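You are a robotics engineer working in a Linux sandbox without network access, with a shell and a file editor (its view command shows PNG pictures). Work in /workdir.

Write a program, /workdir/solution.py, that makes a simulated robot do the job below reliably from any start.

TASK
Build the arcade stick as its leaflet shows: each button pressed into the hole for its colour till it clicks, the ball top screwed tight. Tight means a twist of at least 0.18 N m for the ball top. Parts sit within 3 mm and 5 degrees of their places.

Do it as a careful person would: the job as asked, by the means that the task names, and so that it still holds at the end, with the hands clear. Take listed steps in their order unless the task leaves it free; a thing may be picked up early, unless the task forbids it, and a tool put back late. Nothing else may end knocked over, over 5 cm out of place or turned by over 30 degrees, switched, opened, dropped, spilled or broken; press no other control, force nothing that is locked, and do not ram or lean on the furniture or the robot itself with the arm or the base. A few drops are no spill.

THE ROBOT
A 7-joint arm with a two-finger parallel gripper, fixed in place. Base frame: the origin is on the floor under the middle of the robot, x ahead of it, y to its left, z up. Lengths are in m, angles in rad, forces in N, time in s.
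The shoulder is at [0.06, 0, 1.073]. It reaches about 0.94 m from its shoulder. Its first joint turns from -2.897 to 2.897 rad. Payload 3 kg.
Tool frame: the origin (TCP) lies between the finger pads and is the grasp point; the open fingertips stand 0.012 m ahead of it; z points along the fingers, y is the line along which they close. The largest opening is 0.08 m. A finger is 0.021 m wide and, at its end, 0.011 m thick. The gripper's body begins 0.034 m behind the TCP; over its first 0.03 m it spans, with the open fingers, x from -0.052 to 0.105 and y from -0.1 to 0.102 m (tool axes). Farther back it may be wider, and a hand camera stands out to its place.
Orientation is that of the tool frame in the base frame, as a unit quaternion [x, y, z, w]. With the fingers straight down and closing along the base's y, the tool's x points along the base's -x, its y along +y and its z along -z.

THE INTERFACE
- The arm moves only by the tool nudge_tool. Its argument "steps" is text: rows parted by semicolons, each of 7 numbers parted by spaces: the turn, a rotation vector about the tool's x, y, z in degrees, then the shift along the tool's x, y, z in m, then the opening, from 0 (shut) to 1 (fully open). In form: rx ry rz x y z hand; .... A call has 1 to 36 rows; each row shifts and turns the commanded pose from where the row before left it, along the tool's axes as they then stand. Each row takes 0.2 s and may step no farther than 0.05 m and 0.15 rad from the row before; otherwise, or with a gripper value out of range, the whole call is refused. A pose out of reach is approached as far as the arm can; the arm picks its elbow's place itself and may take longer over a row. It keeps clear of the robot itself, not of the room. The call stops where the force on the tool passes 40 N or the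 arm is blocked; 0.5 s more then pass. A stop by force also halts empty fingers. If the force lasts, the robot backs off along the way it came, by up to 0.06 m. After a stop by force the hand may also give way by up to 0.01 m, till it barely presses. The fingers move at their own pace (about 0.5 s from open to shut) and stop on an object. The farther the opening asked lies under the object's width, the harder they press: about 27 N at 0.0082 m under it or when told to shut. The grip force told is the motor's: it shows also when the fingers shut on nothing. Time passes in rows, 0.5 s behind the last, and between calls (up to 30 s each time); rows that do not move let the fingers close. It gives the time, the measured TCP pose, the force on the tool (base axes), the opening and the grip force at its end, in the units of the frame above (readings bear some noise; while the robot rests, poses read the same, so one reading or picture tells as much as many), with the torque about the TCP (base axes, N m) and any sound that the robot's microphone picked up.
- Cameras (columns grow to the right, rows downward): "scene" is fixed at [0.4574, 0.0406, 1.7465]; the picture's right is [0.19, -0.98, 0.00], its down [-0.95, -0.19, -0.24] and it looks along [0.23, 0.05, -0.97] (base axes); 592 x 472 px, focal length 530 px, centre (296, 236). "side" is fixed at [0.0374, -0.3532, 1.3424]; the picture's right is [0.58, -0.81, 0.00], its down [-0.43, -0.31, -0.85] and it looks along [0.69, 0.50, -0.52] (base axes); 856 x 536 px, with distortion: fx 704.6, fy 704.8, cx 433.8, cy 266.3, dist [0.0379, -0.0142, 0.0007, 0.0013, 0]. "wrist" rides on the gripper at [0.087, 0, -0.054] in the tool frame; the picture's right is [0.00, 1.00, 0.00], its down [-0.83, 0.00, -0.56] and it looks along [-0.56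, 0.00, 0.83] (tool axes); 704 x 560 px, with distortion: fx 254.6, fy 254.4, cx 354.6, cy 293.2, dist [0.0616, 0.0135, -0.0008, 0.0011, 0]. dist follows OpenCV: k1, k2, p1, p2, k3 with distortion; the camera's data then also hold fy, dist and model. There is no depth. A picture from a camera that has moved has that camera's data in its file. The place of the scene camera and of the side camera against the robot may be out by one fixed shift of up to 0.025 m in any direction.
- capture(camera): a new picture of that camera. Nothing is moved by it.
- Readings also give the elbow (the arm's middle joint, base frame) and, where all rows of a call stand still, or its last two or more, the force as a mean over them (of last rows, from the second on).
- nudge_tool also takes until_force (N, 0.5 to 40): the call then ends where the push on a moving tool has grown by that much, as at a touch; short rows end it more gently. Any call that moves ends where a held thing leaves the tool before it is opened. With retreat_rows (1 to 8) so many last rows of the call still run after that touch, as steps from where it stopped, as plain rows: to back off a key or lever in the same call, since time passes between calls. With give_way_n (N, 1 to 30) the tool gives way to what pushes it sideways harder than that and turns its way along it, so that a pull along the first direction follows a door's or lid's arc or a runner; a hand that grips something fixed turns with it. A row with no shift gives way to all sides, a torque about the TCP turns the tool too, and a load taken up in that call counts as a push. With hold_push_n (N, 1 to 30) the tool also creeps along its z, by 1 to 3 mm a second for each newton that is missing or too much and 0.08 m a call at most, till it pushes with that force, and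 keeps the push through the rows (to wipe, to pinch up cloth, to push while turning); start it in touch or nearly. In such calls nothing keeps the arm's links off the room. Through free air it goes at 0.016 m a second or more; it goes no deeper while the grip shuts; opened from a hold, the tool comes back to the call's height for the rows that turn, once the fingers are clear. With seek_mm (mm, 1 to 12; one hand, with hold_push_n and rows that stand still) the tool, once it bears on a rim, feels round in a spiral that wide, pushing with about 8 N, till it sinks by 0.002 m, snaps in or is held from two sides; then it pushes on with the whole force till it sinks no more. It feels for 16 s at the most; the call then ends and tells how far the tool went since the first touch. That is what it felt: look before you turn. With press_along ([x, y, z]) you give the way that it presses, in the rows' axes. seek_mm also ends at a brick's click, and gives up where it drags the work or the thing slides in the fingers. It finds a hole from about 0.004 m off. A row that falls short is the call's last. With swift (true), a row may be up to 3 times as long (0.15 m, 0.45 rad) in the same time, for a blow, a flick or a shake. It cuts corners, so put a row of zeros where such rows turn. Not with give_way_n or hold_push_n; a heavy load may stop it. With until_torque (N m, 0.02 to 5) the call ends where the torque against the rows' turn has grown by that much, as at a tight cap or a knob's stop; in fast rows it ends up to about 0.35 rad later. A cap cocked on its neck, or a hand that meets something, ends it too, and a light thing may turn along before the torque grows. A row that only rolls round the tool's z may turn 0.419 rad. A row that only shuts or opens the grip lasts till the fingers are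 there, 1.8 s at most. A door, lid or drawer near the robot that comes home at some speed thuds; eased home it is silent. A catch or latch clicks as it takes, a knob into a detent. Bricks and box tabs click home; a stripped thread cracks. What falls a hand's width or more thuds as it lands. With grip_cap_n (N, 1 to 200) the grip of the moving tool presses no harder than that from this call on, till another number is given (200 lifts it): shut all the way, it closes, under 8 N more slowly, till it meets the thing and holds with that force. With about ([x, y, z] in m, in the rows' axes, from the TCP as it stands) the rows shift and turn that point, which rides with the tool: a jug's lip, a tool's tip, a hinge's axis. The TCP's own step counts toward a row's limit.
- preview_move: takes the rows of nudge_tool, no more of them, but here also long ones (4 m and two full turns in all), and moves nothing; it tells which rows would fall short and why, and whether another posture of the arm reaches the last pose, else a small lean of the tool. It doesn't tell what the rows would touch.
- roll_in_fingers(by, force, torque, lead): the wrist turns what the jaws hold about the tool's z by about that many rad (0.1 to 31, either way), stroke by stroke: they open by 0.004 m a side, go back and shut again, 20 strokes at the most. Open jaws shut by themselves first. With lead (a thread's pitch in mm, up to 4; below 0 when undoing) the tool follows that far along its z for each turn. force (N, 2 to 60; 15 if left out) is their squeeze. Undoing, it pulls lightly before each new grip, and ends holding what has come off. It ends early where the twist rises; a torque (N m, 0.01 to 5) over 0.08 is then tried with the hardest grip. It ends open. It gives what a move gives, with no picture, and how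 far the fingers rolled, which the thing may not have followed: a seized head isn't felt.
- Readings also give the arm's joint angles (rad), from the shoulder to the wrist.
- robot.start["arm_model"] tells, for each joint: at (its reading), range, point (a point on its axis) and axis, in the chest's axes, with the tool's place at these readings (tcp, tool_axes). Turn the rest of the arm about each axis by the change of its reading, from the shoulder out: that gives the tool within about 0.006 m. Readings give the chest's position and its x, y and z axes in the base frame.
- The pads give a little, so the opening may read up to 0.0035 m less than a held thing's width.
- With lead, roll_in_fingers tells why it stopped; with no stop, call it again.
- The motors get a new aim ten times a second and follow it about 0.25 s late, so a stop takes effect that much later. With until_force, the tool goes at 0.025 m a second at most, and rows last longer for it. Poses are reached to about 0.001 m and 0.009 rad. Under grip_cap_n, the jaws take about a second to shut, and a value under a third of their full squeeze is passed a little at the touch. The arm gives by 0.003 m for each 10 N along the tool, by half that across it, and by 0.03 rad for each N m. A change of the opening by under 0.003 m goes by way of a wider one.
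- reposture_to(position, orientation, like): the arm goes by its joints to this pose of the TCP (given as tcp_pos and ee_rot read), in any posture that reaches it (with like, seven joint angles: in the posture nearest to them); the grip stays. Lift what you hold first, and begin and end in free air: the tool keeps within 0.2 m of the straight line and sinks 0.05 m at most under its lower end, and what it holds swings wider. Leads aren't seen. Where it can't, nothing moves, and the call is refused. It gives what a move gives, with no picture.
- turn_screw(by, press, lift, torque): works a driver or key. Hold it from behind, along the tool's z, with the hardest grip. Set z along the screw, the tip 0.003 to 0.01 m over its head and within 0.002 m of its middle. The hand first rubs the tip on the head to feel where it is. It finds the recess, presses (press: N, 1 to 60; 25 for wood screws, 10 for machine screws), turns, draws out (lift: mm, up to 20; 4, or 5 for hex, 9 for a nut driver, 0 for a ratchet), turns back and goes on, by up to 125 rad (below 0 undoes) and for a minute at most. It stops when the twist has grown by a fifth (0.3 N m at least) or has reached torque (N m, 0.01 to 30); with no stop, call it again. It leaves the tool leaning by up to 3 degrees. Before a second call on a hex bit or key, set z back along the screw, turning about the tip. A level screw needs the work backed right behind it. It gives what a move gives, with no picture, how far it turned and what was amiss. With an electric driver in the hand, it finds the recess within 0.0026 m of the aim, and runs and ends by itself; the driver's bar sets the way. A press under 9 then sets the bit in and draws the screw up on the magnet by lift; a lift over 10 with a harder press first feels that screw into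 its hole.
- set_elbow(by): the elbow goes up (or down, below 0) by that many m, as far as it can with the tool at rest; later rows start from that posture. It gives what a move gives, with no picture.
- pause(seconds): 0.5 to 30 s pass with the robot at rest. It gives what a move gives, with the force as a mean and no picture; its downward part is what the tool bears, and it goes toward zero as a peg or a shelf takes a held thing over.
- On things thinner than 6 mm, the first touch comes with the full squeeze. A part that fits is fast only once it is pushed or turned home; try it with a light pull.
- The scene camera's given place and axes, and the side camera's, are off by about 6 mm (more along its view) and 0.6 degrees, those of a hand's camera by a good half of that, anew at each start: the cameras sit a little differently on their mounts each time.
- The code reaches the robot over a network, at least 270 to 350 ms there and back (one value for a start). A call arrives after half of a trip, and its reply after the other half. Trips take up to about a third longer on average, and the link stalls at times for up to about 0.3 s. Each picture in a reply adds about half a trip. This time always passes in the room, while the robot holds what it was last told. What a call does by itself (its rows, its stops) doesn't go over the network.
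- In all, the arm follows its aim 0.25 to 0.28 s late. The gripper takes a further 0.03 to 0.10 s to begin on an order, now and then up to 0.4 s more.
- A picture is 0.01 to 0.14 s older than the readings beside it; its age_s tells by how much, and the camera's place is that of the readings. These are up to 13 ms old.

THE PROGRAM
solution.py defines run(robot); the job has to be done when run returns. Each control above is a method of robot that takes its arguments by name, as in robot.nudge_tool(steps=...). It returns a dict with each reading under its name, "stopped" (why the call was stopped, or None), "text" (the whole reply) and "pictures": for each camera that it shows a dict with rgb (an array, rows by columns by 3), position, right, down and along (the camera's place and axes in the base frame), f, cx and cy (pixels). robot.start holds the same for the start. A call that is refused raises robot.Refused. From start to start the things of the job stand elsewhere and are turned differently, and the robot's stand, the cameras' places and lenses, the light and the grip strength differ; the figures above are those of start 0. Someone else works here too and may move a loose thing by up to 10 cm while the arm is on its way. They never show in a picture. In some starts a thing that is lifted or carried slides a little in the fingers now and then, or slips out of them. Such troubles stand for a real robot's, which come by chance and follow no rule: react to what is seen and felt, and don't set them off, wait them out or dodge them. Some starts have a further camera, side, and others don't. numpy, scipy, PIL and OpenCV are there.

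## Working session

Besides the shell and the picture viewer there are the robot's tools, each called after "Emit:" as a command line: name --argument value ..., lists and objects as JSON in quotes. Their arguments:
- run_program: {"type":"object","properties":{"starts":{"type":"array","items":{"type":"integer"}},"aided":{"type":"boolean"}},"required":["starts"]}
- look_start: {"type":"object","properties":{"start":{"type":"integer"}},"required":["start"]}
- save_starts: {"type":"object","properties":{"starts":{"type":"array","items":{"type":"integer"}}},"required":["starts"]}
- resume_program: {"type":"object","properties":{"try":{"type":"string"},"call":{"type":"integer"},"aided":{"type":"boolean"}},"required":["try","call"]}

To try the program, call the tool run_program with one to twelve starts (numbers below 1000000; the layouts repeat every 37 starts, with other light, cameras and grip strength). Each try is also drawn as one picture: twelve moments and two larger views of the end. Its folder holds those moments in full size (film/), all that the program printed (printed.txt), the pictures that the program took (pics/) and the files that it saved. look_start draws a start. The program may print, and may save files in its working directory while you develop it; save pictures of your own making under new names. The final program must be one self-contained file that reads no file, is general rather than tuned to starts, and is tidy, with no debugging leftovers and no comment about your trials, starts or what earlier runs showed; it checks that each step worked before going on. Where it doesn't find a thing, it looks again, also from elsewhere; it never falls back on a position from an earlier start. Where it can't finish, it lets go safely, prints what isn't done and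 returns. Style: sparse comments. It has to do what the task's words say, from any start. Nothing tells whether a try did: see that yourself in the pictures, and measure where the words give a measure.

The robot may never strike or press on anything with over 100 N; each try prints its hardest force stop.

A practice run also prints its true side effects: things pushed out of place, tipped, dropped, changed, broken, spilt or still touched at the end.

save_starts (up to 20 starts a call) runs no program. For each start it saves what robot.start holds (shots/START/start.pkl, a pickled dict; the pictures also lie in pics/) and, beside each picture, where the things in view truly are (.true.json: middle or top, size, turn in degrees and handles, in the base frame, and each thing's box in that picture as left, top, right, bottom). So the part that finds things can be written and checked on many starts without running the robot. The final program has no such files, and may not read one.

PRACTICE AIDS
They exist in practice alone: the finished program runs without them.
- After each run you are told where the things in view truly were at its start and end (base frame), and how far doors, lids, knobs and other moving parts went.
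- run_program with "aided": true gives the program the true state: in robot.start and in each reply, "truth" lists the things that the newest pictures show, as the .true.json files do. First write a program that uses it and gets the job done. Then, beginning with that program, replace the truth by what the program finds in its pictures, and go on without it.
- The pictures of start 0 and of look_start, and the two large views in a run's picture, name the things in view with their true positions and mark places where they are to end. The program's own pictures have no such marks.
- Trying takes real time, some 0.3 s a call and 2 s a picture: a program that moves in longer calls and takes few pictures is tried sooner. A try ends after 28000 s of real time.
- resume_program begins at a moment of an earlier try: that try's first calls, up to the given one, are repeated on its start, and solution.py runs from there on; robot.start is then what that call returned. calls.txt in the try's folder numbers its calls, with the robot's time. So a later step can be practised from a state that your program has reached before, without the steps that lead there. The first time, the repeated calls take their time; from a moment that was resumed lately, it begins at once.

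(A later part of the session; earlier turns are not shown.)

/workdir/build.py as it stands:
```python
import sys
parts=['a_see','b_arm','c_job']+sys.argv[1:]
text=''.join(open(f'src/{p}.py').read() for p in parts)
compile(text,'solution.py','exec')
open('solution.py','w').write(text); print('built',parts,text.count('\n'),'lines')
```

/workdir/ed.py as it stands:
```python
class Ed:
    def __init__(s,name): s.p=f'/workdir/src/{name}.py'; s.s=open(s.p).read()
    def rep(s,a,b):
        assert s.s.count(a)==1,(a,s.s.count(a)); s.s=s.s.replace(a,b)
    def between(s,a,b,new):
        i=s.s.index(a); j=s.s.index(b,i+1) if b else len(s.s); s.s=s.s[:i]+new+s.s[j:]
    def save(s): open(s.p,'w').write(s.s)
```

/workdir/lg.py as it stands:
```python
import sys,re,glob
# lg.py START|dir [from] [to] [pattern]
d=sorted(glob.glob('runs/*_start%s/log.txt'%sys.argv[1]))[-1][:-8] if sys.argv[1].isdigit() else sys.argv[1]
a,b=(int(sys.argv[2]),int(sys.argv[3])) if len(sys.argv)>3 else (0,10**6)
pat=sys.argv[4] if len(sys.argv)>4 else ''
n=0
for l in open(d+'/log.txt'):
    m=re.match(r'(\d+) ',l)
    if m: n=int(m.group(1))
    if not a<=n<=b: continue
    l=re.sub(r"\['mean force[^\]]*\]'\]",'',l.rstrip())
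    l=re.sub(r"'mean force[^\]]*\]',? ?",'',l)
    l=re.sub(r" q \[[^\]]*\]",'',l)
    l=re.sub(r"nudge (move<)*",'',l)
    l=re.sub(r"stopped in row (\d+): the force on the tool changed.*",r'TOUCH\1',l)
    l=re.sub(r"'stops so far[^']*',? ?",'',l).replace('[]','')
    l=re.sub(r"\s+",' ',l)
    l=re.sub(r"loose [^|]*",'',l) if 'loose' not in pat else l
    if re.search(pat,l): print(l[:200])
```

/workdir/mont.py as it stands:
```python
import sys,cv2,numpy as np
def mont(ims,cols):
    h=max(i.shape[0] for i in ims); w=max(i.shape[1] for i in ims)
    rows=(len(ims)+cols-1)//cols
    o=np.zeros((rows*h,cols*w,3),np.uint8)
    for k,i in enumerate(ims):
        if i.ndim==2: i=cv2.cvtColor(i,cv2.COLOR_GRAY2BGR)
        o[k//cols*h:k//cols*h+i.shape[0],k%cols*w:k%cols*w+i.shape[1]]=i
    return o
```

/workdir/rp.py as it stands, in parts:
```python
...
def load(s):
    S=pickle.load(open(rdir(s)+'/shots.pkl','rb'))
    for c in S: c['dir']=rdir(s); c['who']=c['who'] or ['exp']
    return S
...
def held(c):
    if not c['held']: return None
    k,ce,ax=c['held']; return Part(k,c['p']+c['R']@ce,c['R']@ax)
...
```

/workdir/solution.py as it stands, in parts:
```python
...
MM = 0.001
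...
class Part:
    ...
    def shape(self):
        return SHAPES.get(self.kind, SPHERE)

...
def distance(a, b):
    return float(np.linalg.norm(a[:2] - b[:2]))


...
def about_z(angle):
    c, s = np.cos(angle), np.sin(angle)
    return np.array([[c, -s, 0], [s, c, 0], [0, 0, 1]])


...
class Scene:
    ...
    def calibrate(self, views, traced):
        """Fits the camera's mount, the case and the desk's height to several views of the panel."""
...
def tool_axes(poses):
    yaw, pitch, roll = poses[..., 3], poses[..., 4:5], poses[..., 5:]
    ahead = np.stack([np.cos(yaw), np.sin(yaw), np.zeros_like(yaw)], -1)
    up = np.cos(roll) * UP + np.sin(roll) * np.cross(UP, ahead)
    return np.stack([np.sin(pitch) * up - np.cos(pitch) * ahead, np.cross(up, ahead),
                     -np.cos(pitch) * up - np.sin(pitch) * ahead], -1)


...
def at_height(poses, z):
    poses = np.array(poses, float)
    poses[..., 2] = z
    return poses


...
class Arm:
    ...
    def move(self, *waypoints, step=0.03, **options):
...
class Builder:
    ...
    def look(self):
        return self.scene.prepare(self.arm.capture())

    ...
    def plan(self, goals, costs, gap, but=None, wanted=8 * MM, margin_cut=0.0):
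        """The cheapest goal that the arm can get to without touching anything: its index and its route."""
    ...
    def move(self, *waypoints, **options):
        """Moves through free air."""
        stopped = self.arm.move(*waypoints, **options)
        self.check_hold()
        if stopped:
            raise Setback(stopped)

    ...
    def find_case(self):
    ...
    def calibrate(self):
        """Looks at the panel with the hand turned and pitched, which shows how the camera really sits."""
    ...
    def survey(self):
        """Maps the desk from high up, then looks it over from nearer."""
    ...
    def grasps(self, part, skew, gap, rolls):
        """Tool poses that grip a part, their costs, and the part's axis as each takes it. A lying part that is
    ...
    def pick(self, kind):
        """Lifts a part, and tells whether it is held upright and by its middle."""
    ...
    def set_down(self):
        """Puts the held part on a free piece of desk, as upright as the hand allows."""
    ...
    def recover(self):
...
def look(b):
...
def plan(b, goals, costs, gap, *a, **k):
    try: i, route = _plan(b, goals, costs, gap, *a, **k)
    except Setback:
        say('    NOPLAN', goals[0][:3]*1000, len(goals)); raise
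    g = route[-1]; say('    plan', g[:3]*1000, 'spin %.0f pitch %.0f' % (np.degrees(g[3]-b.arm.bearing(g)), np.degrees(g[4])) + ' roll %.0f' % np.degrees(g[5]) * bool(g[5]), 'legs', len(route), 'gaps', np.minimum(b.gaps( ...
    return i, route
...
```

```bash
cd /workdir && cat > e1.py <<'EOF'
from ed import Ed
e=Ed('a_see')
e.rep('''        if share > 0.6:
            self.case = case
        return share > 0.6

    def take_white''','''        if share > 0.6:
            self.case = case
        return share > 0.6 or (share > 0.35 and distance(case, self.case) < 1.5 * MM and not self.case_in_doubt)

    def take_white''')
e.save()
e=Ed('c_job')
e.rep('''1.5 * (part.kind == "ball") * (np.abs(pitch) > 0.03), axes''','''1.5 * (part.kind in ("ball", "washer")) * (np.abs(pitch) > 0.03), axes''')
e.rep('''        """Goes sideways, then slowly up or down to a pose, and tells whether something was touched on the way."""
        stopped = self.arm.move(at_height(goal, self.arm.position[2]), goal, step=step, until_force=force)
''','''        """Goes sideways, then slowly up or down to a pose, and tells whether something was touched on the way."""
        slope = np.cross(tool_axes(goal)[:, 1], -about_z(goal[3])[:, 0])  # a rolled hand comes in aslant
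        start = goal + np.pad(slope / slope[2], (0, 3)) * (self.arm.position[2] - goal[2])
        stopped = self.arm.move(start, goal, step=step, until_force=force)
''')
e.between('''        leeways = [(11 * MM''','''            if skew and (part.stands''','''        leeways = [(11 * MM, False, [0]), (7 * MM, False, [0]), (7 * MM, True, [0]), (9 * MM, True, [-20, -10, 10, 20])]
        for skew, (slack, cornered, rolls), part in product(np.radians([0, 90, 15, 75, 30, 60]), leeways, parts):
''')
e.rep('''            if skew and (part.stands or part.kind == "ball"):
                continue
''','''            if skew and (part.stands or part.kind == "ball") or any(rolls) and (part.kind == "washer" or not part.stands):
                continue
''')
e.rep('''            may_roll = cornered and part.stands and part.kind != "washer"
            goals, costs, axes = self.grasps(part, skew, gap, np.radians([0, -10, 10, -20, 20] if may_roll else [0]))
''','''            goals, costs, axes = self.grasps(part, skew, gap, np.radians(rolls))
''')
e.save()
EOF
python e1.py && cat > src/exp.py <<'EOF'
def plan_grasp(b, parts):
    if not FORCE: return _pg(b, parts)
    part = parts[0]; gap = 2 * part.shape.radius + 9 * MM
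    goals, costs, axes = b.grasps(part, 0, gap, np.radians([-20, 20]))
    index, route = b.plan(goals, costs, gap, part, margin_cut=3 * MM)
    return part, axes[index], gap, route
_pg = Builder.plan_grasp; Builder.plan_grasp = plan_grasp; FORCE = []
def _run(robot):
    b = Builder(robot); b.find_case(); b.calibrate(); b.survey()
    for kind in ('teal', 'sleeve', 'ball', 'start'):
        try:
            FORCE.append(1); r = b.pick(kind); FORCE.clear(); b.look()
            print(kind, 'picked', r, b.held.axis, round(b.arm.width * 1000, 1))
            b.set_down(); r = b.pick(kind); b.look(); print('  again', r); b.set_down()
        except Setback: FORCE.clear(); b.recover()
EOF
python build.py dbg exp && python - <<'EOF'
import solution as s, numpy as np
for roll in (0,.3):
    g=np.array([.4,.1,.8,.7,.2,roll]); sl=np.cross(s.tool_axes(g)[:,1],-s.about_z(g[3])[:,0]); print(sl, -s.tool_axes(np.r_[g[:4],0,roll])[:,2])
EOF
```

```text
built ['a_see', 'b_arm', 'c_job', 'dbg', 'exp'] 1825 lines
[ 0. -0.  1.] [0. 0. 1.]
[-0.2  0.2  1. ] [-0.2  0.2  1. ]
```

Emit:
run_program --starts '[3,12]' --aided true

```text
start 3: the program ran to its end; ended at 843 s after 192 calls; force stops 0; side effects: none; picture: runs/032_start3/film.png
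truly, at the start (base frame, m): arcade stick case middle [0.486, 0.129, 0.786], turned -89.0 degrees; shaft sleeve middle [0.672, 0.203, 0.754], turned 65.0 degrees; dust washer middle [0.668, 0.385, 0.763], turned -90.0 degrees; arcade button middle [0.765, 0.318, 0.753], turned 10.0 degrees; arcade button middle [0.505, 0.374, 0.753], turned -103.0 degrees; arcade button middle [0.642, 0.253, 0.753], turned -108.0 degrees; arcade button middle [0.444, 0.477, 0.753], turned 87.0 degrees; arcade button middle [0.764, 0.422, 0.753], turned -14.0 degrees; arcade button middle [0.417, 0.348, 0.753], turned 4.0 degrees; arcade button middle [0.415, 0.411, 0.753], turned -153.0 degrees; arcade button middle [0.533, 0.493, 0.753], turned -11.0 degrees; small start button middle [0.519, 0.317, 0.753], turned -143.0 degrees; ball top middle [0.71, 0.536, 0.756], turned 62.0 degrees
truly, at the end (base frame, m): arcade stick case middle [0.486, 0.129, 0.786], turned -89.0 degrees; shaft sleeve middle [0.443, 0.399, 0.747], turned 147.0 degrees; dust washer middle [0.668, 0.385, 0.763], turned -90.0 degrees; arcade button middle [0.765, 0.318, 0.753], turned 10.0 degrees; arcade button middle [0.505, 0.374, 0.753], turned -103.0 degrees; arcade button middle [0.642, 0.253, 0.753], turned -108.0 degrees; arcade button middle [0.444, 0.477, 0.753], turned 87.0 degrees; arcade button middle [0.764, 0.422, 0.753], turned -14.0 degrees; arcade button middle [0.417, 0.348, 0.753], turned 4.0 degrees; arcade button middle [0.677, 0.065, 0.753], turned 162.0 degrees; arcade button middle [0.533, 0.493, 0.753], turned -11.0 degrees; small start button middle [0.487, 0.433, 0.753], turned -161.0 degrees; ball top middle [0.678, 0.159, 0.756], turned -9.0 degrees; peg stand middle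 [0.668, 0.39, 0.753], turned -90.0 degrees; leaflet middle [0.908, 0.28, 0.873], turned -87.0 degrees
teal picked False [-0. -0. -1.] 31.7
  again True
sleeve picked False [ 0.1 -0.  -1. ] 13.5
  again True
again@112: the part slipped out of the fingers
ball picked False [-0.  -0.3 -0.9] 32.7
  again True
start picked False [-0. -0. -1.] 25.5
  again True
calls 192 pics 68 simt 842.8 cpu 349

start 12: the program ran to its end; ended at 756 s after 173 calls; force stops 0; side effects: none; picture: runs/032_start12/film.png
truly, at the start (base frame, m): arcade stick case middle [0.353, 0.386, 0.786], turned -42.0 degrees; shaft sleeve middle [0.178, 0.66, 0.754], turned -77.0 degrees; dust washer middle [0.253, 0.716, 0.763], turned -45.0 degrees; arcade button middle [0.084, 0.621, 0.753], turned 134.0 degrees; arcade button middle [0.158, 0.464, 0.753], turned 134.0 degrees; arcade button middle [0.158, 0.551, 0.753], turned 177.0 degrees; arcade button middle [0.0, 0.619, 0.753], turned 55.0 degrees; arcade button middle [0.071, 0.493, 0.753], turned -67.0 degrees; arcade button middle [0.492, 0.499, 0.753], turned -165.0 degrees; arcade button middle [0.024, 0.557, 0.753], turned 147.0 degrees; arcade button middle [0.134, 0.797, 0.753], turned 136.0 degrees; small start button middle [0.126, 0.402, 0.753], turned -173.0 degrees; ball top middle [0.107, 0.703, 0.756], turned -170.0 degrees; peg stand middle [0.249, 0.72, 0.753], turned -45.0 degrees
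truly, at the end (base frame, m): arcade stick case middle [0.353, 0.386, 0.786], turned -42.0 degrees; shaft sleeve middle [0.097, 0.547, 0.754], turned -47.0 degrees; dust washer middle [0.253, 0.716, 0.763], turned -45.0 degrees; arcade button middle [0.099, 0.61, 0.753], turned -153.0 degrees; arcade button middle [0.158, 0.464, 0.753], turned 134.0 degrees; arcade button middle [0.158, 0.551, 0.753], turned 177.0 degrees; arcade button middle [0.0, 0.619, 0.753], turned 55.0 degrees; arcade button middle [0.071, 0.493, 0.753], turned -67.0 degrees; arcade button middle [0.492, 0.499, 0.753], turned -165.0 degrees; arcade button middle [0.024, 0.557, 0.753], turned 147.0 degrees; arcade button middle [0.134, 0.797, 0.753], turned 136.0 degrees; small start button middle [0.401, 0.563, 0.753], turned 116.0 degrees; ball top middle [0.162, 0.61, 0.756], turned -170.0 degrees; leaflet middle [0.502, 0.755, 0.873], turned -43.0 degrees; peg stand middle [0.249, 0.72, 0.753], turned -45.0 degrees; glue stick middle [0.643, 0.453, 0.788], turned -45.0 degrees
teal picked False [-0.  0. -1.] 31.1
  again True
sleeve picked False [-0.  0. -1.] 13.3
  again True
ball picked False [ 0.  -0.3 -0.9] 32.8
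  again True
start picked False [-0. -0. -1.] 25.3
  again True
calls 173 pics 60 simt 755.1 cpu 312
```

```bash
cd /workdir && python lg.py 3 96 116 | cut -c1-170
```

```text
96 feel<set_down t416 rows 36 [454.1 413.8 813.4] F [0.3, 0.6, -0.1] Mz -0.04 w13.5 
97 feel<set_down t422 rows 25 [452.3 414.5 767. ] F [0.3, 0.0, 0.2] Mz -0.02 w13.5 
98 feel<set_down t426 rows 18 [454.3 414.7 758.9] F [0.3, -0.3, -0.8] Mz 0.04 w13.5 
99 let_go<set_down t428 rows 2 [454.4 414.7 758.9] F [-0.4, 0.1, -0.5] Mz 0.01 w21.4 
100 set_down t430 rows 6 [454.5 415.5 790. ] F [0.3, 0.7, -0.5] Mz 0.0 w21.4 
101 LOOK #38 ['set_down'] cpu173
 case False [486.4 128.7 793.7] [ 0.4 -0.3] | near sleeve [454.6 415.2 754.1] err[-0.4 -0.8 0.1] tilt0
 plan [454.6 415.2 765.1] spin 13 pitch 5 legs 4 gaps [86 99 99 99 11 12 99 55 99 83]
102 close_in t436 rows 3 [454.6 415.3 789.8] F [-0.2, 0.0, -0.2] Mz 0.01 w25.4 
103 LOOK #39 ['close_in', 'pick'] cpu178
 case False [486.4 128.7 793.7] [ 0.4 -0.3] | near sleeve [454.6 415.2 754.1] err[-0.4 -0.8 0.1] tilt0
 plan [454.6 415.2 765.1] spin 13 pitch 5 legs 4 gaps [86 99 99 99 11 12 99 55 99 83]
104 feel<close_in t444 rows 6 [454.5 415.5 794.8] F [-0.1, -0.4, 0.9] Mz -0.01 w25.4 
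105 LOOK #40 ['close_in', 'pick'] cpu183
 case False [486.4 128.7 793.7] [ 0.4 -0.3] | near sleeve [454.7 415.5 754.1] err[-0.3 -0.5 0.1] tilt0
 plan [454.7 415.5 765.1] spin 13 pitch 5 legs 4 gaps [86 99 99 99 11 12 99 55 99 83]
106 feel<close_in t454 rows 23 [454.9 415.7 764.1] F [-0.2, 0.2, 0.2] Mz 0.02 w25.4 
107 pick t455 rows 2 [454.9 415.7 764.1] F [-0.1, 0.1, 0.4] Mz 0.01 w13.3 
108 pick t457 rows 6 [455.1 416.3 879.5] F [0.0, -0.6, -0.2] Mz -0.03 w13.3 
109 LOOK #41 cpu187 held sleeve err[-0.2 -1.3 -0.6] tilt0
 in hand [-1.8 0.5 9.3] believed [-0.6 0. 10. ]
 plan [454.7 416. 764.1] spin 13 pitch 5 legs 4 gaps [86 99 99 99 10 14 99 55 99 83]
110 set_down t465 rows 3 [454.8 416.7 880.5] F [-0.5, 0.3, -0.3] Mz 0.01 w13.3 
111 LOOK #42 ['set_down'] cpu193 held sleeve err[-0.2 -1.1 -0.5] tilt0
 in hand [-1.6 0.4 9.4] believed [-0.6 0. 10. ]
 case False [486.4 128.7 793.7] [ 0.4 -0.3] 
 plan [454.7 416. 764.1] spin 13 pitch 5 legs 4 gaps [86 99 99 99 10 14 99 55 99 83]
112 feel<set_down t482 rows 36 [454.3 417.1 817.5] F [1.3, 0.1, -0.4] Mz -0.01 w0.0 ['stopped in row 34: the held thing left the tool; the commanded pose is now the measu
!!!! SETBACK the part slipped out of the fingers
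113 rise<recover t485 rows 7 [454.8 416.3 879.5] F [0.1, -0.6, 0.1] Mz 0.01 w0.0 
114 LOOK #43 ['recover'] cpu202
 case False [486.4 128.7 793.7] [ 0.4 -0.3] | near sleeve [443.5 398.6 747.1] err[ 0.5 -0.4 0.1] tilt90
 plan [ 576.9 156.1 1040.1] spin 0 pitch 0 legs 4 gaps [99 99 99 99 99 99 99 99 99 99]
115 travel t494 rows 15 [ 577.4 156.3 1040.9] F [-0.2, 0.0, 0.2] Mz 0.01 w0.0 
116 repos regroup<recover t495 rows 1 [ 577.4 156.4 1041. ] F [0.0, -0.4, 0.5] Mz 0.0 w0.0
 plan [486.4 128.7 980.1] spin -0 pitch 0 legs 4 gaps [99 99 99 99 99 99 99 99 99 99]
```

```bash
cd /workdir && python build.py dbg
```

```text
built ['a_see', 'b_arm', 'c_job', 'dbg'] 1810 lines
```

Emit:
run_program --starts '[230,26,224,11,225,32,222,238]' --aided true

```text
start 230: the program ran to its end; ended at 1725 s after 405 calls; force stops 2, the hardest at 40 N; side effects: none; picture: runs/033_start230/film.png
truly, at the start (base frame, m): arcade stick case middle [0.446, 0.155, 0.786], turned 17.0 degrees; shaft sleeve middle [0.465, 0.61, 0.754], turned 109.0 degrees; dust washer middle [0.505, 0.431, 0.763], turned -83.0 degrees; arcade button middle [0.595, 0.471, 0.753], turned 106.0 degrees; arcade button middle [0.365, 0.389, 0.753], turned 107.0 degrees; arcade button middle [0.622, 0.571, 0.753], turned -73.0 degrees; arcade button middle [0.296, 0.556, 0.753], turned -64.0 degrees; arcade button middle [0.414, 0.602, 0.753], turned 115.0 degrees; arcade button middle [0.509, 0.587, 0.753], turned -9.0 degrees; arcade button middle [0.331, 0.491, 0.753], turned -21.0 degrees; arcade button middle [0.407, 0.512, 0.753], turned -21.0 degrees; small start button middle [0.425, 0.374, 0.753], turned 68.0 degrees; ball top middle [0.399, 0.449, 0.756], turned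 -66.0 degrees; memory stick middle [0.448, -0.031, 0.769], turned -90.0 degrees; memory stick middle [0.448, -0.081, 0.769], turned -90.0 degrees; glue stick middle [0.675, 0.015, 0.788], turned -90.0 degrees
truly, at the end (base frame, m): arcade stick case middle [0.444, 0.155, 0.786], turned 17.0 degrees; shaft sleeve middle [0.365, 0.123, 0.808], turned -16.0 degrees; dust washer middle [0.365, 0.123, 0.795], turned -83.0 degrees; arcade button middle [0.511, 0.156, 0.789], turned 105.0 degrees; arcade button middle [0.472, 0.184, 0.789], turned 70.0 degrees; arcade button middle [0.507, 0.195, 0.789], turned -141.0 degrees; arcade button middle [0.477, 0.145, 0.789], turned -64.0 degrees; arcade button middle [0.449, 0.122, 0.789], turned 117.0 degrees; arcade button middle [0.543, 0.2, 0.789], turned -84.0 degrees; arcade button middle [0.444, 0.161, 0.789], turned -21.0 degrees; arcade button middle [0.548, 0.161, 0.789], turned -16.0 degrees; small start button middle [0.394, 0.209, 0.789], turned 66.0 degrees; ball top middle [0.365, 0.122, 0.838], turned 16.0 degrees; thumb nut middle [0.325, -0.03, 0.762], turned -90.0 degrees; memory stick middle [0.448, -0.031, 0.769], turned -90.0 degrees; thumb nut middle [0.325, -0.066, 0.762], turned -90.0 degrees
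again@250: the fingers met something
again@271: the fingers met something
again@295: the fingers met something
The arcade stick is built.
calls 405 pics 108 simt 1724.3 cpu 421

start 26: the program ran to its end; ended at 1335 s after 316 calls; force stops 1, the hardest at 40 N; side effects: none; picture: runs/033_start26/film.png
truly, at the start (base frame, m): arcade stick case middle [0.404, -0.222, 0.786], turned -134.0 degrees; shaft sleeve middle [0.62, -0.011, 0.754], turned 48.0 degrees; dust washer middle [0.692, -0.127, 0.763], turned -131.0 degrees; arcade button middle [0.487, 0.047, 0.753], turned -155.0 degrees; arcade button middle [0.497, 0.119, 0.753], turned -135.0 degrees; arcade button middle [0.568, -0.321, 0.753], turned -146.0 degrees; arcade button middle [0.593, 0.036, 0.753], turned -120.0 degrees; arcade button middle [0.549, 0.084, 0.753], turned -57.0 degrees; arcade button middle [0.651, 0.114, 0.753], turned 67.0 degrees; arcade button middle [0.541, -0.071, 0.753], turned 87.0 degrees; arcade button middle [0.362, -0.036, 0.753], turned 56.0 degrees; small start button middle [0.711, 0.046, 0.753], turned -67.0 degrees; ball top middle [0.61, 0.164, 0.756], turned 114.0 degrees; peg stand middle [0.695, -0.123, 0.753], turned -131.0 degrees
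truly, at the end (base frame, m): arcade stick case middle [0.404, -0.222, 0.786], turned -134.0 degrees; shaft sleeve middle [0.457, -0.155, 0.808], turned 48.0 degrees; dust washer middle [0.457, -0.156, 0.795], turned -130.0 degrees; arcade button middle [0.345, -0.255, 0.789], turned 142.0 degrees; arcade button middle [0.316, -0.277, 0.789], turned -133.0 degrees; arcade button middle [0.368, -0.287, 0.789], turned 126.0 degrees; arcade button middle [0.339, -0.309, 0.789], turned 147.0 degrees; arcade button middle [0.383, -0.195, 0.789], turned -57.0 degrees; arcade button middle [0.37, -0.229, 0.789], turned 14.0 degrees; arcade button middle [0.407, -0.227, 0.789], turned 88.0 degrees; arcade button middle [0.393, -0.261, 0.789], turned 4.0 degrees; small start button middle [0.473, -0.244, 0.789], turned -66.0 degrees; ball top middle [0.457, -0.155, 0.838], turned 142.0 degrees; peg stand middle [0.695, -0.123, 0.753], turned -131.0 degrees; memory stick middle [0.259, -0.374, 0.769], turned -135.0 degrees; thumb nut middle [0.173, -0.286, 0.762], turned -135.0 degrees
The arcade stick is built.
calls 316 pics 83 simt 1334.7 cpu 337

start 224: the program ran to its end; ended at 1236 s after 296 calls; force stops 0; side effects: none; picture: runs/033_start224/film.png
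truly, at the start (base frame, m): arcade stick case middle [0.422, 0.338, 0.786], turned -90.0 degrees; shaft sleeve middle [0.488, 0.646, 0.754], turned 125.0 degrees; dust washer middle [0.608, 0.594, 0.763], turned -83.0 degrees; arcade button middle [0.351, 0.555, 0.753], turned 44.0 degrees; arcade button middle [0.477, 0.578, 0.753], turned 111.0 degrees; arcade button middle [0.414, 0.593, 0.753], turned -53.0 degrees; arcade button middle [0.286, 0.628, 0.753], turned 115.0 degrees; arcade button middle [0.403, 0.715, 0.753], turned 95.0 degrees; arcade button middle [0.623, 0.34, 0.753], turned 132.0 degrees; arcade button middle [0.287, 0.309, 0.753], turned 10.0 degrees; arcade button middle [0.475, 0.723, 0.753], turned 172.0 degrees; small start button middle [0.34, 0.717, 0.753], turned 58.0 degrees; ball top middle [0.563, 0.374, 0.756], turned -94.0 degrees
truly, at the end (base frame, m): arcade stick case middle [0.423, 0.338, 0.786], turned -90.0 degrees; shaft sleeve middle [0.415, 0.422, 0.808], turned 126.0 degrees; dust washer middle [0.415, 0.422, 0.795], turned -84.0 degrees; arcade button middle [0.404, 0.273, 0.789], turned 42.0 degrees; arcade button middle [0.398, 0.237, 0.789], turned 115.0 degrees; arcade button middle [0.443, 0.266, 0.789], turned -21.0 degrees; arcade button middle [0.404, 0.309, 0.789], turned 123.0 degrees; arcade button middle [0.39, 0.343, 0.789], turned 35.0 degrees; arcade button middle [0.437, 0.23, 0.789], turned 156.0 degrees; arcade button middle [0.429, 0.336, 0.789], turned 10.0 degrees; arcade button middle [0.443, 0.302, 0.789], turned 171.0 degrees; small start button middle [0.489, 0.37, 0.789], turned 59.0 degrees; ball top middle [0.415, 0.423, 0.838], turned 55.0 degrees; peg stand middle [0.607, 0.599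, 0.753], turned -83.0 degrees; memory stick middle [0.448, 0.119, 0.769], turned -90.0 degrees; thumb nut middle [0.325, 0.12, 0.762], turned -90.0 degrees
The arcade stick is built.
calls 296 pics 78 simt 1235.7 cpu 318

start 11: the program ran to its end; ended at 1227 s after 292 calls; force stops 0; side effects: none; picture: runs/033_start11/film.png
truly, at the start (base frame, m): arcade stick case middle [0.525, 0.182, 0.786], turned -90.0 degrees; shaft sleeve middle [0.483, 0.371, 0.754], turned -154.0 degrees; dust washer middle [0.677, 0.386, 0.763], turned -92.0 degrees; arcade button middle [0.498, 0.463, 0.753], turned 38.0 degrees; arcade button middle [0.408, 0.371, 0.753], turned 113.0 degrees; arcade button middle [0.509, 0.528, 0.753], turned -91.0 degrees; arcade button middle [0.567, 0.475, 0.753], turned 18.0 degrees; arcade button middle [0.431, 0.44, 0.753], turned -135.0 degrees; arcade button middle [0.374, 0.197, 0.753], turned -60.0 degrees; arcade button middle [0.401, 0.525, 0.753], turned 28.0 degrees; arcade button middle [0.686, 0.172, 0.753], turned 169.0 degrees; small start button middle [0.59, 0.397, 0.753], turned -4.0 degrees; ball top middle [0.668, 0.552, 0.756], turned 114.0 degrees
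truly, at the end (base frame, m): arcade stick case middle [0.525, 0.182, 0.786], turned -90.0 degrees; shaft sleeve middle [0.517, 0.267, 0.808], turned 178.0 degrees; dust washer middle [0.517, 0.266, 0.795], turned -92.0 degrees; arcade button middle [0.531, 0.18, 0.789], turned 38.0 degrees; arcade button middle [0.5, 0.081, 0.789], turned 113.0 degrees; arcade button middle [0.492, 0.187, 0.789], turned -158.0 degrees; arcade button middle [0.506, 0.153, 0.789], turned 17.0 degrees; arcade button middle [0.545, 0.11, 0.789], turned 129.0 degrees; arcade button middle [0.539, 0.074, 0.789], turned -135.0 degrees; arcade button middle [0.506, 0.117, 0.789], turned -10.0 degrees; arcade button middle [0.545, 0.146, 0.789], turned -109.0 degrees; small start button middle [0.591, 0.214, 0.789], turned -4.0 degrees; ball top middle [0.517, 0.267, 0.838], turned -99.0 degrees; peg stand middle [0.677, 0.391, 0.753], turned -92.0 degrees; leaflet middle [0.841, 0.272, 0.873], turned -87.0 degrees; memory stick middle [0.548, -0.081, 0.769], turned -90.0 degrees
The arcade stick is built.
calls 292 pics 77 simt 1226.0 cpu 311

start 225: the program ran to its end; ended at 1190 s after 285 calls; force stops 0; side effects: none; picture: runs/033_start225/film.png
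truly, at the start (base frame, m): arcade stick case middle [0.486, 0.129, 0.786], turned -89.0 degrees; shaft sleeve middle [0.672, 0.204, 0.754], turned 65.0 degrees; dust washer middle [0.668, 0.385, 0.763], turned -90.0 degrees; arcade button middle [0.765, 0.319, 0.753], turned 10.0 degrees; arcade button middle [0.505, 0.374, 0.753], turned -103.0 degrees; arcade button middle [0.641, 0.254, 0.753], turned -108.0 degrees; arcade button middle [0.444, 0.477, 0.753], turned 87.0 degrees; arcade button middle [0.764, 0.422, 0.753], turned -14.0 degrees; arcade button middle [0.417, 0.348, 0.753], turned 4.0 degrees; arcade button middle [0.414, 0.411, 0.753], turned -153.0 degrees; arcade button middle [0.533, 0.493, 0.753], turned -11.0 degrees; small start button middle [0.519, 0.317, 0.753], turned -143.0 degrees; ball top middle [0.71, 0.536, 0.756], turned 62.0 degrees; thumb nut middle [0.425, -0.08, 0.762], turned -90.0 degrees; thumb nut middle [0.425, -0.116, 0.762], turned -90.0 degrees; thumb nut middle [0.425, -0.152, 0.762], turned -90.0 degrees
truly, at the end (base frame, m): arcade stick case middle [0.486, 0.129, 0.786], turned -89.0 degrees; shaft sleeve middle [0.476, 0.213, 0.808], turned 65.0 degrees; dust washer middle [0.476, 0.213, 0.795], turned -90.0 degrees; arcade button middle [0.492, 0.127, 0.789], turned 11.0 degrees; arcade button middle [0.506, 0.094, 0.789], turned -176.0 degrees; arcade button middle [0.507, 0.058, 0.789], turned -93.0 degrees; arcade button middle [0.467, 0.1, 0.789], turned 87.0 degrees; arcade button middle [0.453, 0.133, 0.789], turned -13.0 degrees; arcade button middle [0.502, 0.022, 0.789], turned 4.0 degrees; arcade button middle [0.468, 0.064, 0.789], turned 125.0 degrees; arcade button middle [0.463, 0.028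, 0.789], turned -11.0 degrees; small start button middle [0.551, 0.162, 0.789], turned -143.0 degrees; ball top middle [0.476, 0.214, 0.838], turned 106.0 degrees; peg stand middle [0.668, 0.39, 0.753], turned -90.0 degrees; thumb nut middle [0.425, -0.08, 0.762], turned -90.0 degrees; memory stick middle [0.548, -0.081, 0.769], turned -90.0 degrees
The arcade stick is built.
calls 285 pics 74 simt 1189.8 cpu 308

start 32: the program ran to its end; ended at 661 s after 188 calls; force stops 0; side effects: none; picture: runs/033_start32/film.png
truly, at the start (base frame, m): arcade stick case middle [0.463, 0.16, 0.786], turned -90.0 degrees; shaft sleeve middle [0.563, 0.55, 0.754], turned 58.0 degrees; dust washer middle [0.594, 0.413, 0.763], turned -90.0 degrees; arcade button middle [0.344, 0.411, 0.753], turned -170.0 degrees; arcade button middle [0.305, 0.292, 0.753], turned 20.0 degrees; arcade button middle [0.695, 0.352, 0.753], turned 149.0 degrees; arcade button middle [0.508, 0.354, 0.753], turned -63.0 degrees; arcade button middle [0.36, 0.356, 0.753], turned 178.0 degrees; arcade button middle [0.465, 0.51, 0.753], turned -46.0 degrees; arcade button middle [0.668, 0.533, 0.753], turned 170.0 degrees; arcade button middle [0.686, 0.12, 0.753], turned -11.0 degrees; small start button middle [0.406, 0.43, 0.753], turned 29.0 degrees; ball top middle [0.679, 0.424, 0.756], turned -5.0 degrees; memory stick middle [0.498, -0.081, 0.769], turned -90.0 degrees; thumb nut middle [0.375, -0.08, 0.762], turned -90.0 degrees; memory stick middle [0.498, -0.131, 0.769], turned -90.0 degrees
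truly, at the end (base frame, m): arcade stick case middle [0.463, 0.16, 0.786], turned -90.0 degrees; shaft sleeve middle [0.563, 0.55, 0.754], turned 58.0 degrees; dust washer middle [0.594, 0.413, 0.763], turned -90.0 degrees; arcade button middle [0.469, 0.158, 0.789], turned -169.0 degrees; arcade button middle [0.483, 0.125, 0.789], turned -3.0 degrees; arcade button middle [0.695, 0.352, 0.753], turned 149.0 degrees; arcade button middle [0.508, 0.354, 0.753], turned -63.0 degrees; arcade button middle [0.484, 0.09, 0.799], turned -41.0 degrees; arcade button middle [0.465, 0.51, 0.753], turned -46.0 degrees; arcade button middle [0.668, 0.533, 0.753], turned 170.0 degrees; arcade button middle [0.686, 0.12, 0.753], turned -11.0 degrees; small start button middle [0.529, 0.192, 0.789], turned 27.0 degrees; ball top middle [0.679, 0.424, 0.756], turned -5.0 degrees; memory stick middle [0.498, -0.081, 0.769], turned -90.0 degrees; thumb nut middle [0.375, -0.08, 0.762], turned -90.0 degrees; memory stick middle [0.498, -0.131, 0.769], turned -90.0 degrees
again@115: the part slipped out of the fingers
again@133: the button does not click
again@151: the button does not click
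again@169: the button does not click
again@187: the button does not click
Stopped: too many setbacks for practice.
Not done: purple button, yellow button, purple button, yellow button, teal button, orange button, sleeve, washer, ball
calls 188 pics 49 simt 660.6 cpu 208

start 222: the program ran to its end; ended at 710 s after 130 calls; force stops 0; side effects: none; picture: runs/033_start222/film.png
truly, at the start (base frame, m): arcade stick case middle [0.562, -0.096, 0.786], turned -53.0 degrees; shaft sleeve middle [0.57, 0.194, 0.754], turned -110.0 degrees; dust washer middle [0.814, 0.008, 0.763], turned -141.0 degrees; arcade button middle [0.649, 0.067, 0.753], turned -121.0 degrees; arcade button middle [0.734, 0.172, 0.753], turned -131.0 degrees; arcade button middle [0.861, -0.074, 0.753], turned -81.0 degrees; arcade button middle [0.77, 0.266, 0.753], turned 176.0 degrees; arcade button middle [0.803, 0.17, 0.753], turned -137.0 degrees; arcade button middle [0.707, 0.118, 0.753], turned 83.0 degrees; arcade button middle [0.912, 0.138, 0.753], turned -89.0 degrees; arcade button middle [0.655, 0.196, 0.753], turned 33.0 degrees; small start button middle [0.928, 0.002, 0.753], turned 171.0 degrees; ball top middle [0.802, -0.116, 0.756], turned 39.0 degrees
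truly, at the end (base frame, m): arcade stick case middle [0.562, -0.096, 0.786], turned -53.0 degrees; shaft sleeve middle [0.57, 0.194, 0.754], turned -110.0 degrees; dust washer middle [0.814, 0.008, 0.763], turned -141.0 degrees; arcade button middle [0.649, 0.067, 0.753], turned -121.0 degrees; arcade button middle [0.734, 0.172, 0.753], turned -131.0 degrees; arcade button middle [0.861, -0.074, 0.753], turned -81.0 degrees; arcade button middle [0.77, 0.266, 0.753], turned 176.0 degrees; arcade button middle [0.803, 0.17, 0.753], turned -137.0 degrees; arcade button middle [0.707, 0.118, 0.753], turned 83.0 degrees; arcade button middle [0.912, 0.138, 0.753], turned -89.0 degrees; arcade button middle [0.655, 0.196, 0.753], turned 33.0 degrees; small start button middle [1.004, 0.013, 0.753], turned 171.0 degrees; ball top middle [0.802, -0.116, 0.756], turned 39.0 degrees; memory stick middle [0.401, -0.233, 0.769], turned -135.0 degrees; glue stick middle [0.594, -0.361, 0.788], turned -135.0 degrees; peg stand middle [0.818, 0.011, 0.753], turned -141.0 degrees
again@49: the part is out of reach
again@69: the part is out of reach
again@89: the part is out of reach
again@109: the part is out of reach
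again@129: the part is out of reach
Stopped: too many setbacks for practice.
Not done: start button, teal button, orange button, purple button, yellow button, purple button, yellow button, teal button, orange button, sleeve, washer, ball
calls 130 pics 44 simt 709.9 cpu 441

start 238: the program ran to its end; ended at 1757 s after 400 calls; force stops 3, the hardest at 40 N; side effects: none; picture: runs/033_start238/film.png
truly, at the start (base frame, m): arcade stick case middle [0.389, 0.212, 0.786], turned 85.0 degrees; shaft sleeve middle [0.456, 0.58, 0.754], turned 152.0 degrees; dust washer middle [0.627, 0.435, 0.763], turned -92.0 degrees; arcade button middle [0.394, 0.595, 0.753], turned 4.0 degrees; arcade button middle [0.394, 0.455, 0.753], turned 34.0 degrees; arcade button middle [0.586, 0.25, 0.753], turned -46.0 degrees; arcade button middle [0.575, 0.626, 0.753], turned -138.0 degrees; arcade button middle [0.66, 0.623, 0.753], turned 132.0 degrees; arcade button middle [0.333, 0.471, 0.753], turned 143.0 degrees; arcade button middle [0.294, 0.575, 0.753], turned 53.0 degrees; arcade button middle [0.49, 0.474, 0.753], turned 105.0 degrees; small start button middle [0.53, 0.361, 0.753], turned -104.0 degrees; ball top middle [0.495, 0.652, 0.756], turned -93.0 degrees
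truly, at the end (base frame, m): arcade stick case middle [0.381, 0.207, 0.786], turned 83.0 degrees; shaft sleeve middle [0.379, 0.122, 0.808], turned 145.0 degrees; dust washer middle [0.379, 0.123, 0.795], turned -94.0 degrees; arcade button middle [0.407, 0.269, 0.789], turned 2.0 degrees; arcade button middle [0.365, 0.245, 0.789], turned 88.0 degrees; arcade button middle [0.369, 0.281, 0.789], turned -14.0 degrees; arcade button middle [0.403, 0.233, 0.789], turned -141.0 degrees; arcade button middle [0.413, 0.198, 0.789], turned -156.0 degrees; arcade button middle [0.379, 0.316, 0.789], turned 141.0 degrees; arcade button middle [0.375, 0.21, 0.789], turned 51.0 degrees; arcade button middle [0.417, 0.304, 0.789], turned 107.0 degrees; small start button middle [0.311, 0.183, 0.789], turned -106.0 degrees; ball top middle [0.379, 0.122, 0.838], turned -2.0 degrees; memory stick middle [0.448, 0.019, 0.769], turned -90.0 degrees; thumb nut middle [0.325, 0.02, 0.762], turned -90.0 degrees; thumb nut middle [0.325, -0.016, 0.762], turned -90.0 degrees
again@152: the fingers met something
again@173: the fingers missed the part
The arcade stick is built.
calls 400 pics 110 simt 1756.7 cpu 499
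```

```bash
cd /workdir && python lg.py 32 106 135 | cut -c1-170
```

```text
106 press_home t432 rows 3 [481.8 125.2 835.6] F [-0.7, -0.9, 0.5] Mz 0.0 w0.1 
 plan [360.6 357.1 767. ] spin 70 pitch 0 legs 4 gaps [99 99 99 99 13 48 99 16 34 99]
107 close_in t437 rows 13 [361.7 357.2 879.8] F [1.3, 0.1, 0.1] Mz -0.02 w43.5 
108 LOOK #35 ['close_in', 'pick'] cpu159
 case True [462.5 160.8 794.1] [-0.5 0.8] | near purple [360.6 357.1 753.5] err[0.6 1.1 0.5] tilt0
 plan [360.6 357.1 767. ] spin 70 pitch 0 legs 4 gaps [99 99 99 99 13 48 99 16 34 99]
109 feel<close_in t451 rows 36 [360.6 357.5 814. ] F [-0.4, 0.6, 1.0] Mz 0.03 w43.5 
110 feel<close_in t454 rows 11 [360.1 357.5 796.9] F [0.4, -0.7, 1.1] Mz 0.04 w43.5 
111 LOOK #36 ['close_in', 'pick'] cpu164
 case True [462.5 160.7 794.1] [-0.5 0.7] | near purple [360.6 357.1 753.5] err[0.6 1.1 0.5] tilt0
 plan [360.6 357.1 767. ] spin 70 pitch 0 legs 4 gaps [99 99 99 99 13 48 99 16 34 99]
112 feel<close_in t464 rows 23 [360.2 356.3 766.9] F [0.9, 0.3, -0.3] Mz -0.03 w43.5 
113 pick<pick_upright<bring t465 rows 2 [360.2 356.3 766.9] F [0.0, -0.5, 0.1] Mz -0.02 w31.5 
114 pick t467 rows 6 [360.3 356.7 879.2] F [0.3, 0.4, 0.6] Mz 0.0 w31.5 
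 plan [482.4 88.7 811.5] spin 63 pitch 0 legs 4 gaps [99 87 99 99 58 99 9 3 98 99]
115 line_up t472 rows 13 [484.5 88. 882. ] F [-0.1, 0.5, -0.5] Mz 0.0 w0.0 ['stopped in row 13: the held thing left the tool; the commanded pose is now the measured one']
!!!! SETBACK the part slipped out of the fingers
116 rise<recover t473 rows 3 [484.4 88.1 881.9] F [-0.5, 0.3, 0.4] Mz -0.02 w0.0 
117 LOOK #37 ['recover', 'fit'] cpu169
 case True [462.9 160.9 794.1] [-0.1 0.9] 
 plan [ 561.6 200.4 1040.5] spin 0 pitch 0 legs 4 gaps [99 99 99 99 99 99 99 99 99 99]
118 travel t479 rows 12 [ 561. 198.9 1042.5] F [0.3, 0.4, -0.2] Mz 0.01 w0.0 
119 repos regroup<recover<fit t481 rows 1 [ 561. 198.9 1042.5] F [0.0, 0.1, 0.8] Mz 0.01 w0.0
 plan [462.9 160.9 980.5] spin 0 pitch 0 legs 4 gaps [99 99 99 99 99 99 99 99 99 99]
120 travel t484 rows 8 [462.7 162.3 979.5] F [0.1, -0.1, 1.6] Mz -0.01 w0.0 
121 LOOK #38 ['view_from_above', 'look_at_case'] cpu172
 case True [463. 160.8 794.1] [0. 0.8] 
 plan [483. 89.3 930.5] spin 0 pitch 0 legs 4 gaps [99 99 99 99 99 99 99 99 99 99]
122 travel t491 rows 7 [483. 87.2 932. ] F [-0.7, 1.4, -0.6] Mz -0.03 w0.0 
123 LOOK #39 ['view_from_above', 'is_in_place'] cpu176
 case True [463. 160.7 794.1] [-0. 0.7] 
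 plan [482.9 89.2 818.1] spin -0 pitch 0 legs 4 gaps [99 83 99 99 64 99 7 10 55 99]
124 press_home t497 rows 7 [483. 89.7 835.4] F [0.3, 0.2, 0.3] Mz 0.0 w0.0 
125 feel<press_home t499 rows 35 [483.7 88.6 829.5] F [-0.7, 0.2, 1.1] Mz 0.02 w0.0 ["TOUCH8
126 press_home t501 rows 3 [483.6 88.5 833.5] F [0.0, -0.4, 1.0] Mz -0.01 w0.0 
127 feel<press_home t504 rows 33 [482.3 89.1 829.3] F [-1.0, 0.6, 1.9] Mz 0.02 w0.0 ["TOUCH11
128 press_home t505 rows 3 [481.9 88.2 833.9] F [0.0, 0.4, 1.2] Mz 0.01 w0.0 
129 feel<press_home t509 rows 34 [483.7 89.8 829.1] F [-1.1, -0.5, 4.2] Mz 0.01 w0.0 ["TOUCH16
130 press_home t511 rows 3 [482.9 90.5 833.2] F [-0.5, 0.0, 0.4] Mz 0.01 w0.0 
131 feel<press_home t516 rows 34 [484.5 88.6 829.2] F [-0.8, 0.0, 5.0] Mz 0.01 w0.0 ["TOUCH19
132 press_home t517 rows 3 [483.9 88.2 833.5] F [0.2, 0.3, 0.3] Mz -0.02 w0.0 
133 press_home t518 rows 3 [483.3 89. 833.4] F [0.4, -0.1, 0.5] Mz -0.02 w0.0 
!!!! SETBACK the button does not click
134 rise<recover t520 rows 6 [481.9 89.9 880.7] F [0.2, -0.3, -0.1] Mz 0.03 w0.0 
135 LOOK #40 ['recover', 'fit'] cpu179
 case True [463.2 160.7 794.1] [0.2 0.7] 
 plan [ 561.7 200.1 1040.5] spin 0 pitch 0 legs 4 gaps [99 99 99 99 99 99 99 99 99 99]
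```

```bash
cd /workdir && python lg.py 222 20 50 | grep -v NOPLAN | cut -c1-170; grep -n "NOPLAN" runs/033_start222/log.txt | head -3
```

```text
20 swing_to<survey t52 rows 8 [ 413.4 -66.5 1179.3] F [-0.2, 1.0, 0.5] Mz 0.02 w80.0 
21 LOOK #9 ['survey', 'build'] cpu14
22 swing_to<survey t55 rows 8 [ 408.1 86.6 1179.4] F [-0.2, -0.2, -1.1] Mz 0.01 w80.0 
23 LOOK #10 ['survey', 'build'] cpu14
24 survey<build t59 rows 11 [ 564.1 -96.5 1059.7] F [0.2, -0.5, 0.3] Mz -0.02 w80.0 
25 LOOK #11 ['survey', 'build'] cpu15
 plan [750.6 141.2 960.3] spin 0 pitch 0 legs 4 gaps [76 99 99 99 99 99 99 99 99 99]
26 travel t92 rows 14 [750.3 141.2 962.8] F [-1.2, -0.9, 0.0] Mz 0.02 w80.0 
27 LOOK #12 ['view_from_above', 'tour'] cpu44
 case False [561.2 -96. 793.9] [-0.8 0. ] 
 plan [812.4 -42.6 960.3] spin 0 pitch 0 legs 4 gaps [99 99 99 99 99 99 99 99 99 99]
28 travel t105 rows 10 [811.9 -41.2 960. ] F [-0.1, -0.2, 0.5] Mz -0.02 w80.0 
29 LOOK #13 ['view_from_above', 'tour'] cpu53
 case False [561.2 -96. 793.9] [-0.8 0. ] 
 plan [560.2 90. 960.3] spin 0 pitch 0 legs 4 gaps [99 99 99 99 99 99 99 99 99 99]
30 travel t116 rows 13 [560. 88.8 960.1] F [-0.6, -0.7, -0.6] Mz 0.0 w80.0 
31 LOOK #14 ['view_from_above', 'tour'] cpu61
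 case True [561.5 -96. 793.9] [-0.5 0. ] 
 plan [706. 298.7 960.3] spin -0 pitch 0 legs 4 gaps [14 99 99 99 99 99 99 99 99 99]
32 travel t126 rows 12 [708. 296.5 959.5] F [0.1, -0.2, 0.0] Mz 0.02 w80.0 
33 LOOK #15 ['view_from_above', 'tour'] cpu67
 case False [561.5 -96. 793.9] [-0.5 0. ] 
 plan [926.7 2.6 766.8] spin 172 pitch 35 legs 6 gaps [49 99 99 20 9 7 99 99 99 14]
34 close_in t147 rows 36 [472. -77.4 941. ] F [0.5, 1.0, 0.2] Mz 0.01 w38.1 
35 close_in t153 rows 27 [927.1 1.1 879.5] F [-0.1, -0.1, 0.3] Mz -0.04 w38.1 
36 LOOK #16 ['close_in', 'pick'] cpu79
 case False [561.5 -96. 793.9] [-0.5 0. ] | near start [928.8 2.7 753.3] err[0.8 0.7 0.3] tilt0
 plan [928.8 2.7 766.8] spin 172 pitch 35 legs 4 gaps [48 99 99 19 9 7 99 99 99 13]
37 feel<close_in t167 rows 36 [930. 1.5 819.8] F [0.4, -0.1, 0.3] Mz 0.01 w38.1 
38 feel<close_in t170 rows 12 [928.6 3. 796.5] F [-0.9, 0.4, 0.9] Mz 0.0 w38.1 
39 LOOK #17 ['close_in', 'pick'] cpu84
 case False [561.5 -96. 793.9] [-0.5 0. ] 
 plan [943.8 13.5 940.3] spin 180 pitch 30 legs 4 gaps [36 99 99 78 99 99 99 99 99 99]
40 travel t177 rows 9 [944.5 12.3 941.7] F [0.1, -0.3, 1.1] Mz 0.0 w38.1 
41 LOOK #18 ['view_from_above', 'find'] cpu88
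 case False [561.5 -96. 793.9] [-0.5 0. ] 
 plan [943.7 13.8 940.3] spin 180 pitch 30 legs 4 gaps [36 99 99 78 99 99 99 99 99 99]
42 travel t192 rows 4 [944.2 13.3 940.7] F [-0.1, -0.7, -0.7] Mz -0.01 w38.1 
43 LOOK #19 ['view_from_above', 'work_for_grasp'] cpu101
 case False [561.5 -96. 793.9] [-0.5 0. ] 
 plan [ 590.3 -101.5 1040.3] spin -0 pitch 0 legs 4 gaps [99 99 99 99 99 99 99 99 99 99]
44 travel t213 rows 34 [ 590.3 -101.7 1038.3] F [-0.1, 0.7, 0.1] Mz 0.04 w38.1 
45 repos regroup<work_for_grasp<close_in t215 rows 1 [ 590.3 -101.7 1038.3] F [-0.4, 0.4, -0.2] Mz -0.01 w38.1
 plan [ 590.3 -101.5 1040.3] spin -0 pitch 0 legs 4 gaps [99 99 99 99 99 99 99 99 99 99]
46 travel t227 rows 4 [ 590.5 -101.6 1040.5] F [-0.1, 0.1, 0.2] Mz 0.03 w38.1 
47 repos regroup<work_for_grasp<close_in t229 rows 1 [ 590.5 -101.6 1040.4] F [0.3, -0.9, 0.6] Mz 0.01 w38.1
 plan [ 590.3 -101.5 1040.3] spin -0 pitch 0 legs 4 gaps [99 99 99 99 99 99 99 99 99 99]
48 travel t240 rows 4 [ 590.5 -101.6 1040.4] F [0.0, 0.4, 0.0] Mz 0.01 w38.1 
49 repos regroup<work_for_grasp<close_in t241 rows 1 [ 590.5 -101.6 1040.4] F [-0.5, -0.2, -0.4] Mz 0.01 w38.1
!!!! SETBACK the part is out of reach
50 rise<recover t260 rows 3 [ 590.5 -101.6 1040.4] F [-0.2, -0.2, 0.8] Mz 0.01 w38.1 
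56:    NOPLAN [1003.7   13.8  766.8] 882
57:    NOPLAN [1003.7   13.8  766.8] 882
58:    NOPLAN [1000.1   17.3  766.8] 882
```

```bash
cd /workdir && python rp.py 32 37,39,40 && python - <<'EOF'
import pickle,numpy as np
S=pickle.load(open('runs/033_start32/shots.pkl','rb'))
for i in (37,39,40):
    for a in S[i]['truth']:
        if a['centre'][2]>.79: print(i,a['name'],a['centre'],a['tilt'])
S=pickle.load(open('runs/033_start222/shots.pkl','rb'))
for i in (16,17,18):
    for a in S[i]['truth']:
        if a['name'].startswith(('small','leaf','peg','dust')): print(i,a['name'],a['centre'],a['tilt'])
EOF
```

```text
37 arcade button [0.484, 0.09, 0.799] 135
39 arcade button [0.484, 0.09, 0.799] 135
40 arcade button [0.484, 0.09, 0.799] 136
16 dust washer [0.814, 0.008, 0.763] 0
16 small start button [0.928, 0.002, 0.753] 0
16 peg stand [0.818, 0.011, 0.753] 0
16 leaflet [0.891, -0.25, 0.873] 0
17 dust washer [0.814, 0.008, 0.763] 0
17 small start button [1.004, 0.013, 0.753] 0
17 peg stand [0.818, 0.011, 0.753] 0
17 leaflet [0.891, -0.25, 0.873] 0
18 dust washer [0.814, 0.008, 0.763] 0
18 small start button [1.004, 0.013, 0.753] 0
18 peg stand [0.818, 0.011, 0.753] 0
18 leaflet [0.891, -0.25, 0.873] 0
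```

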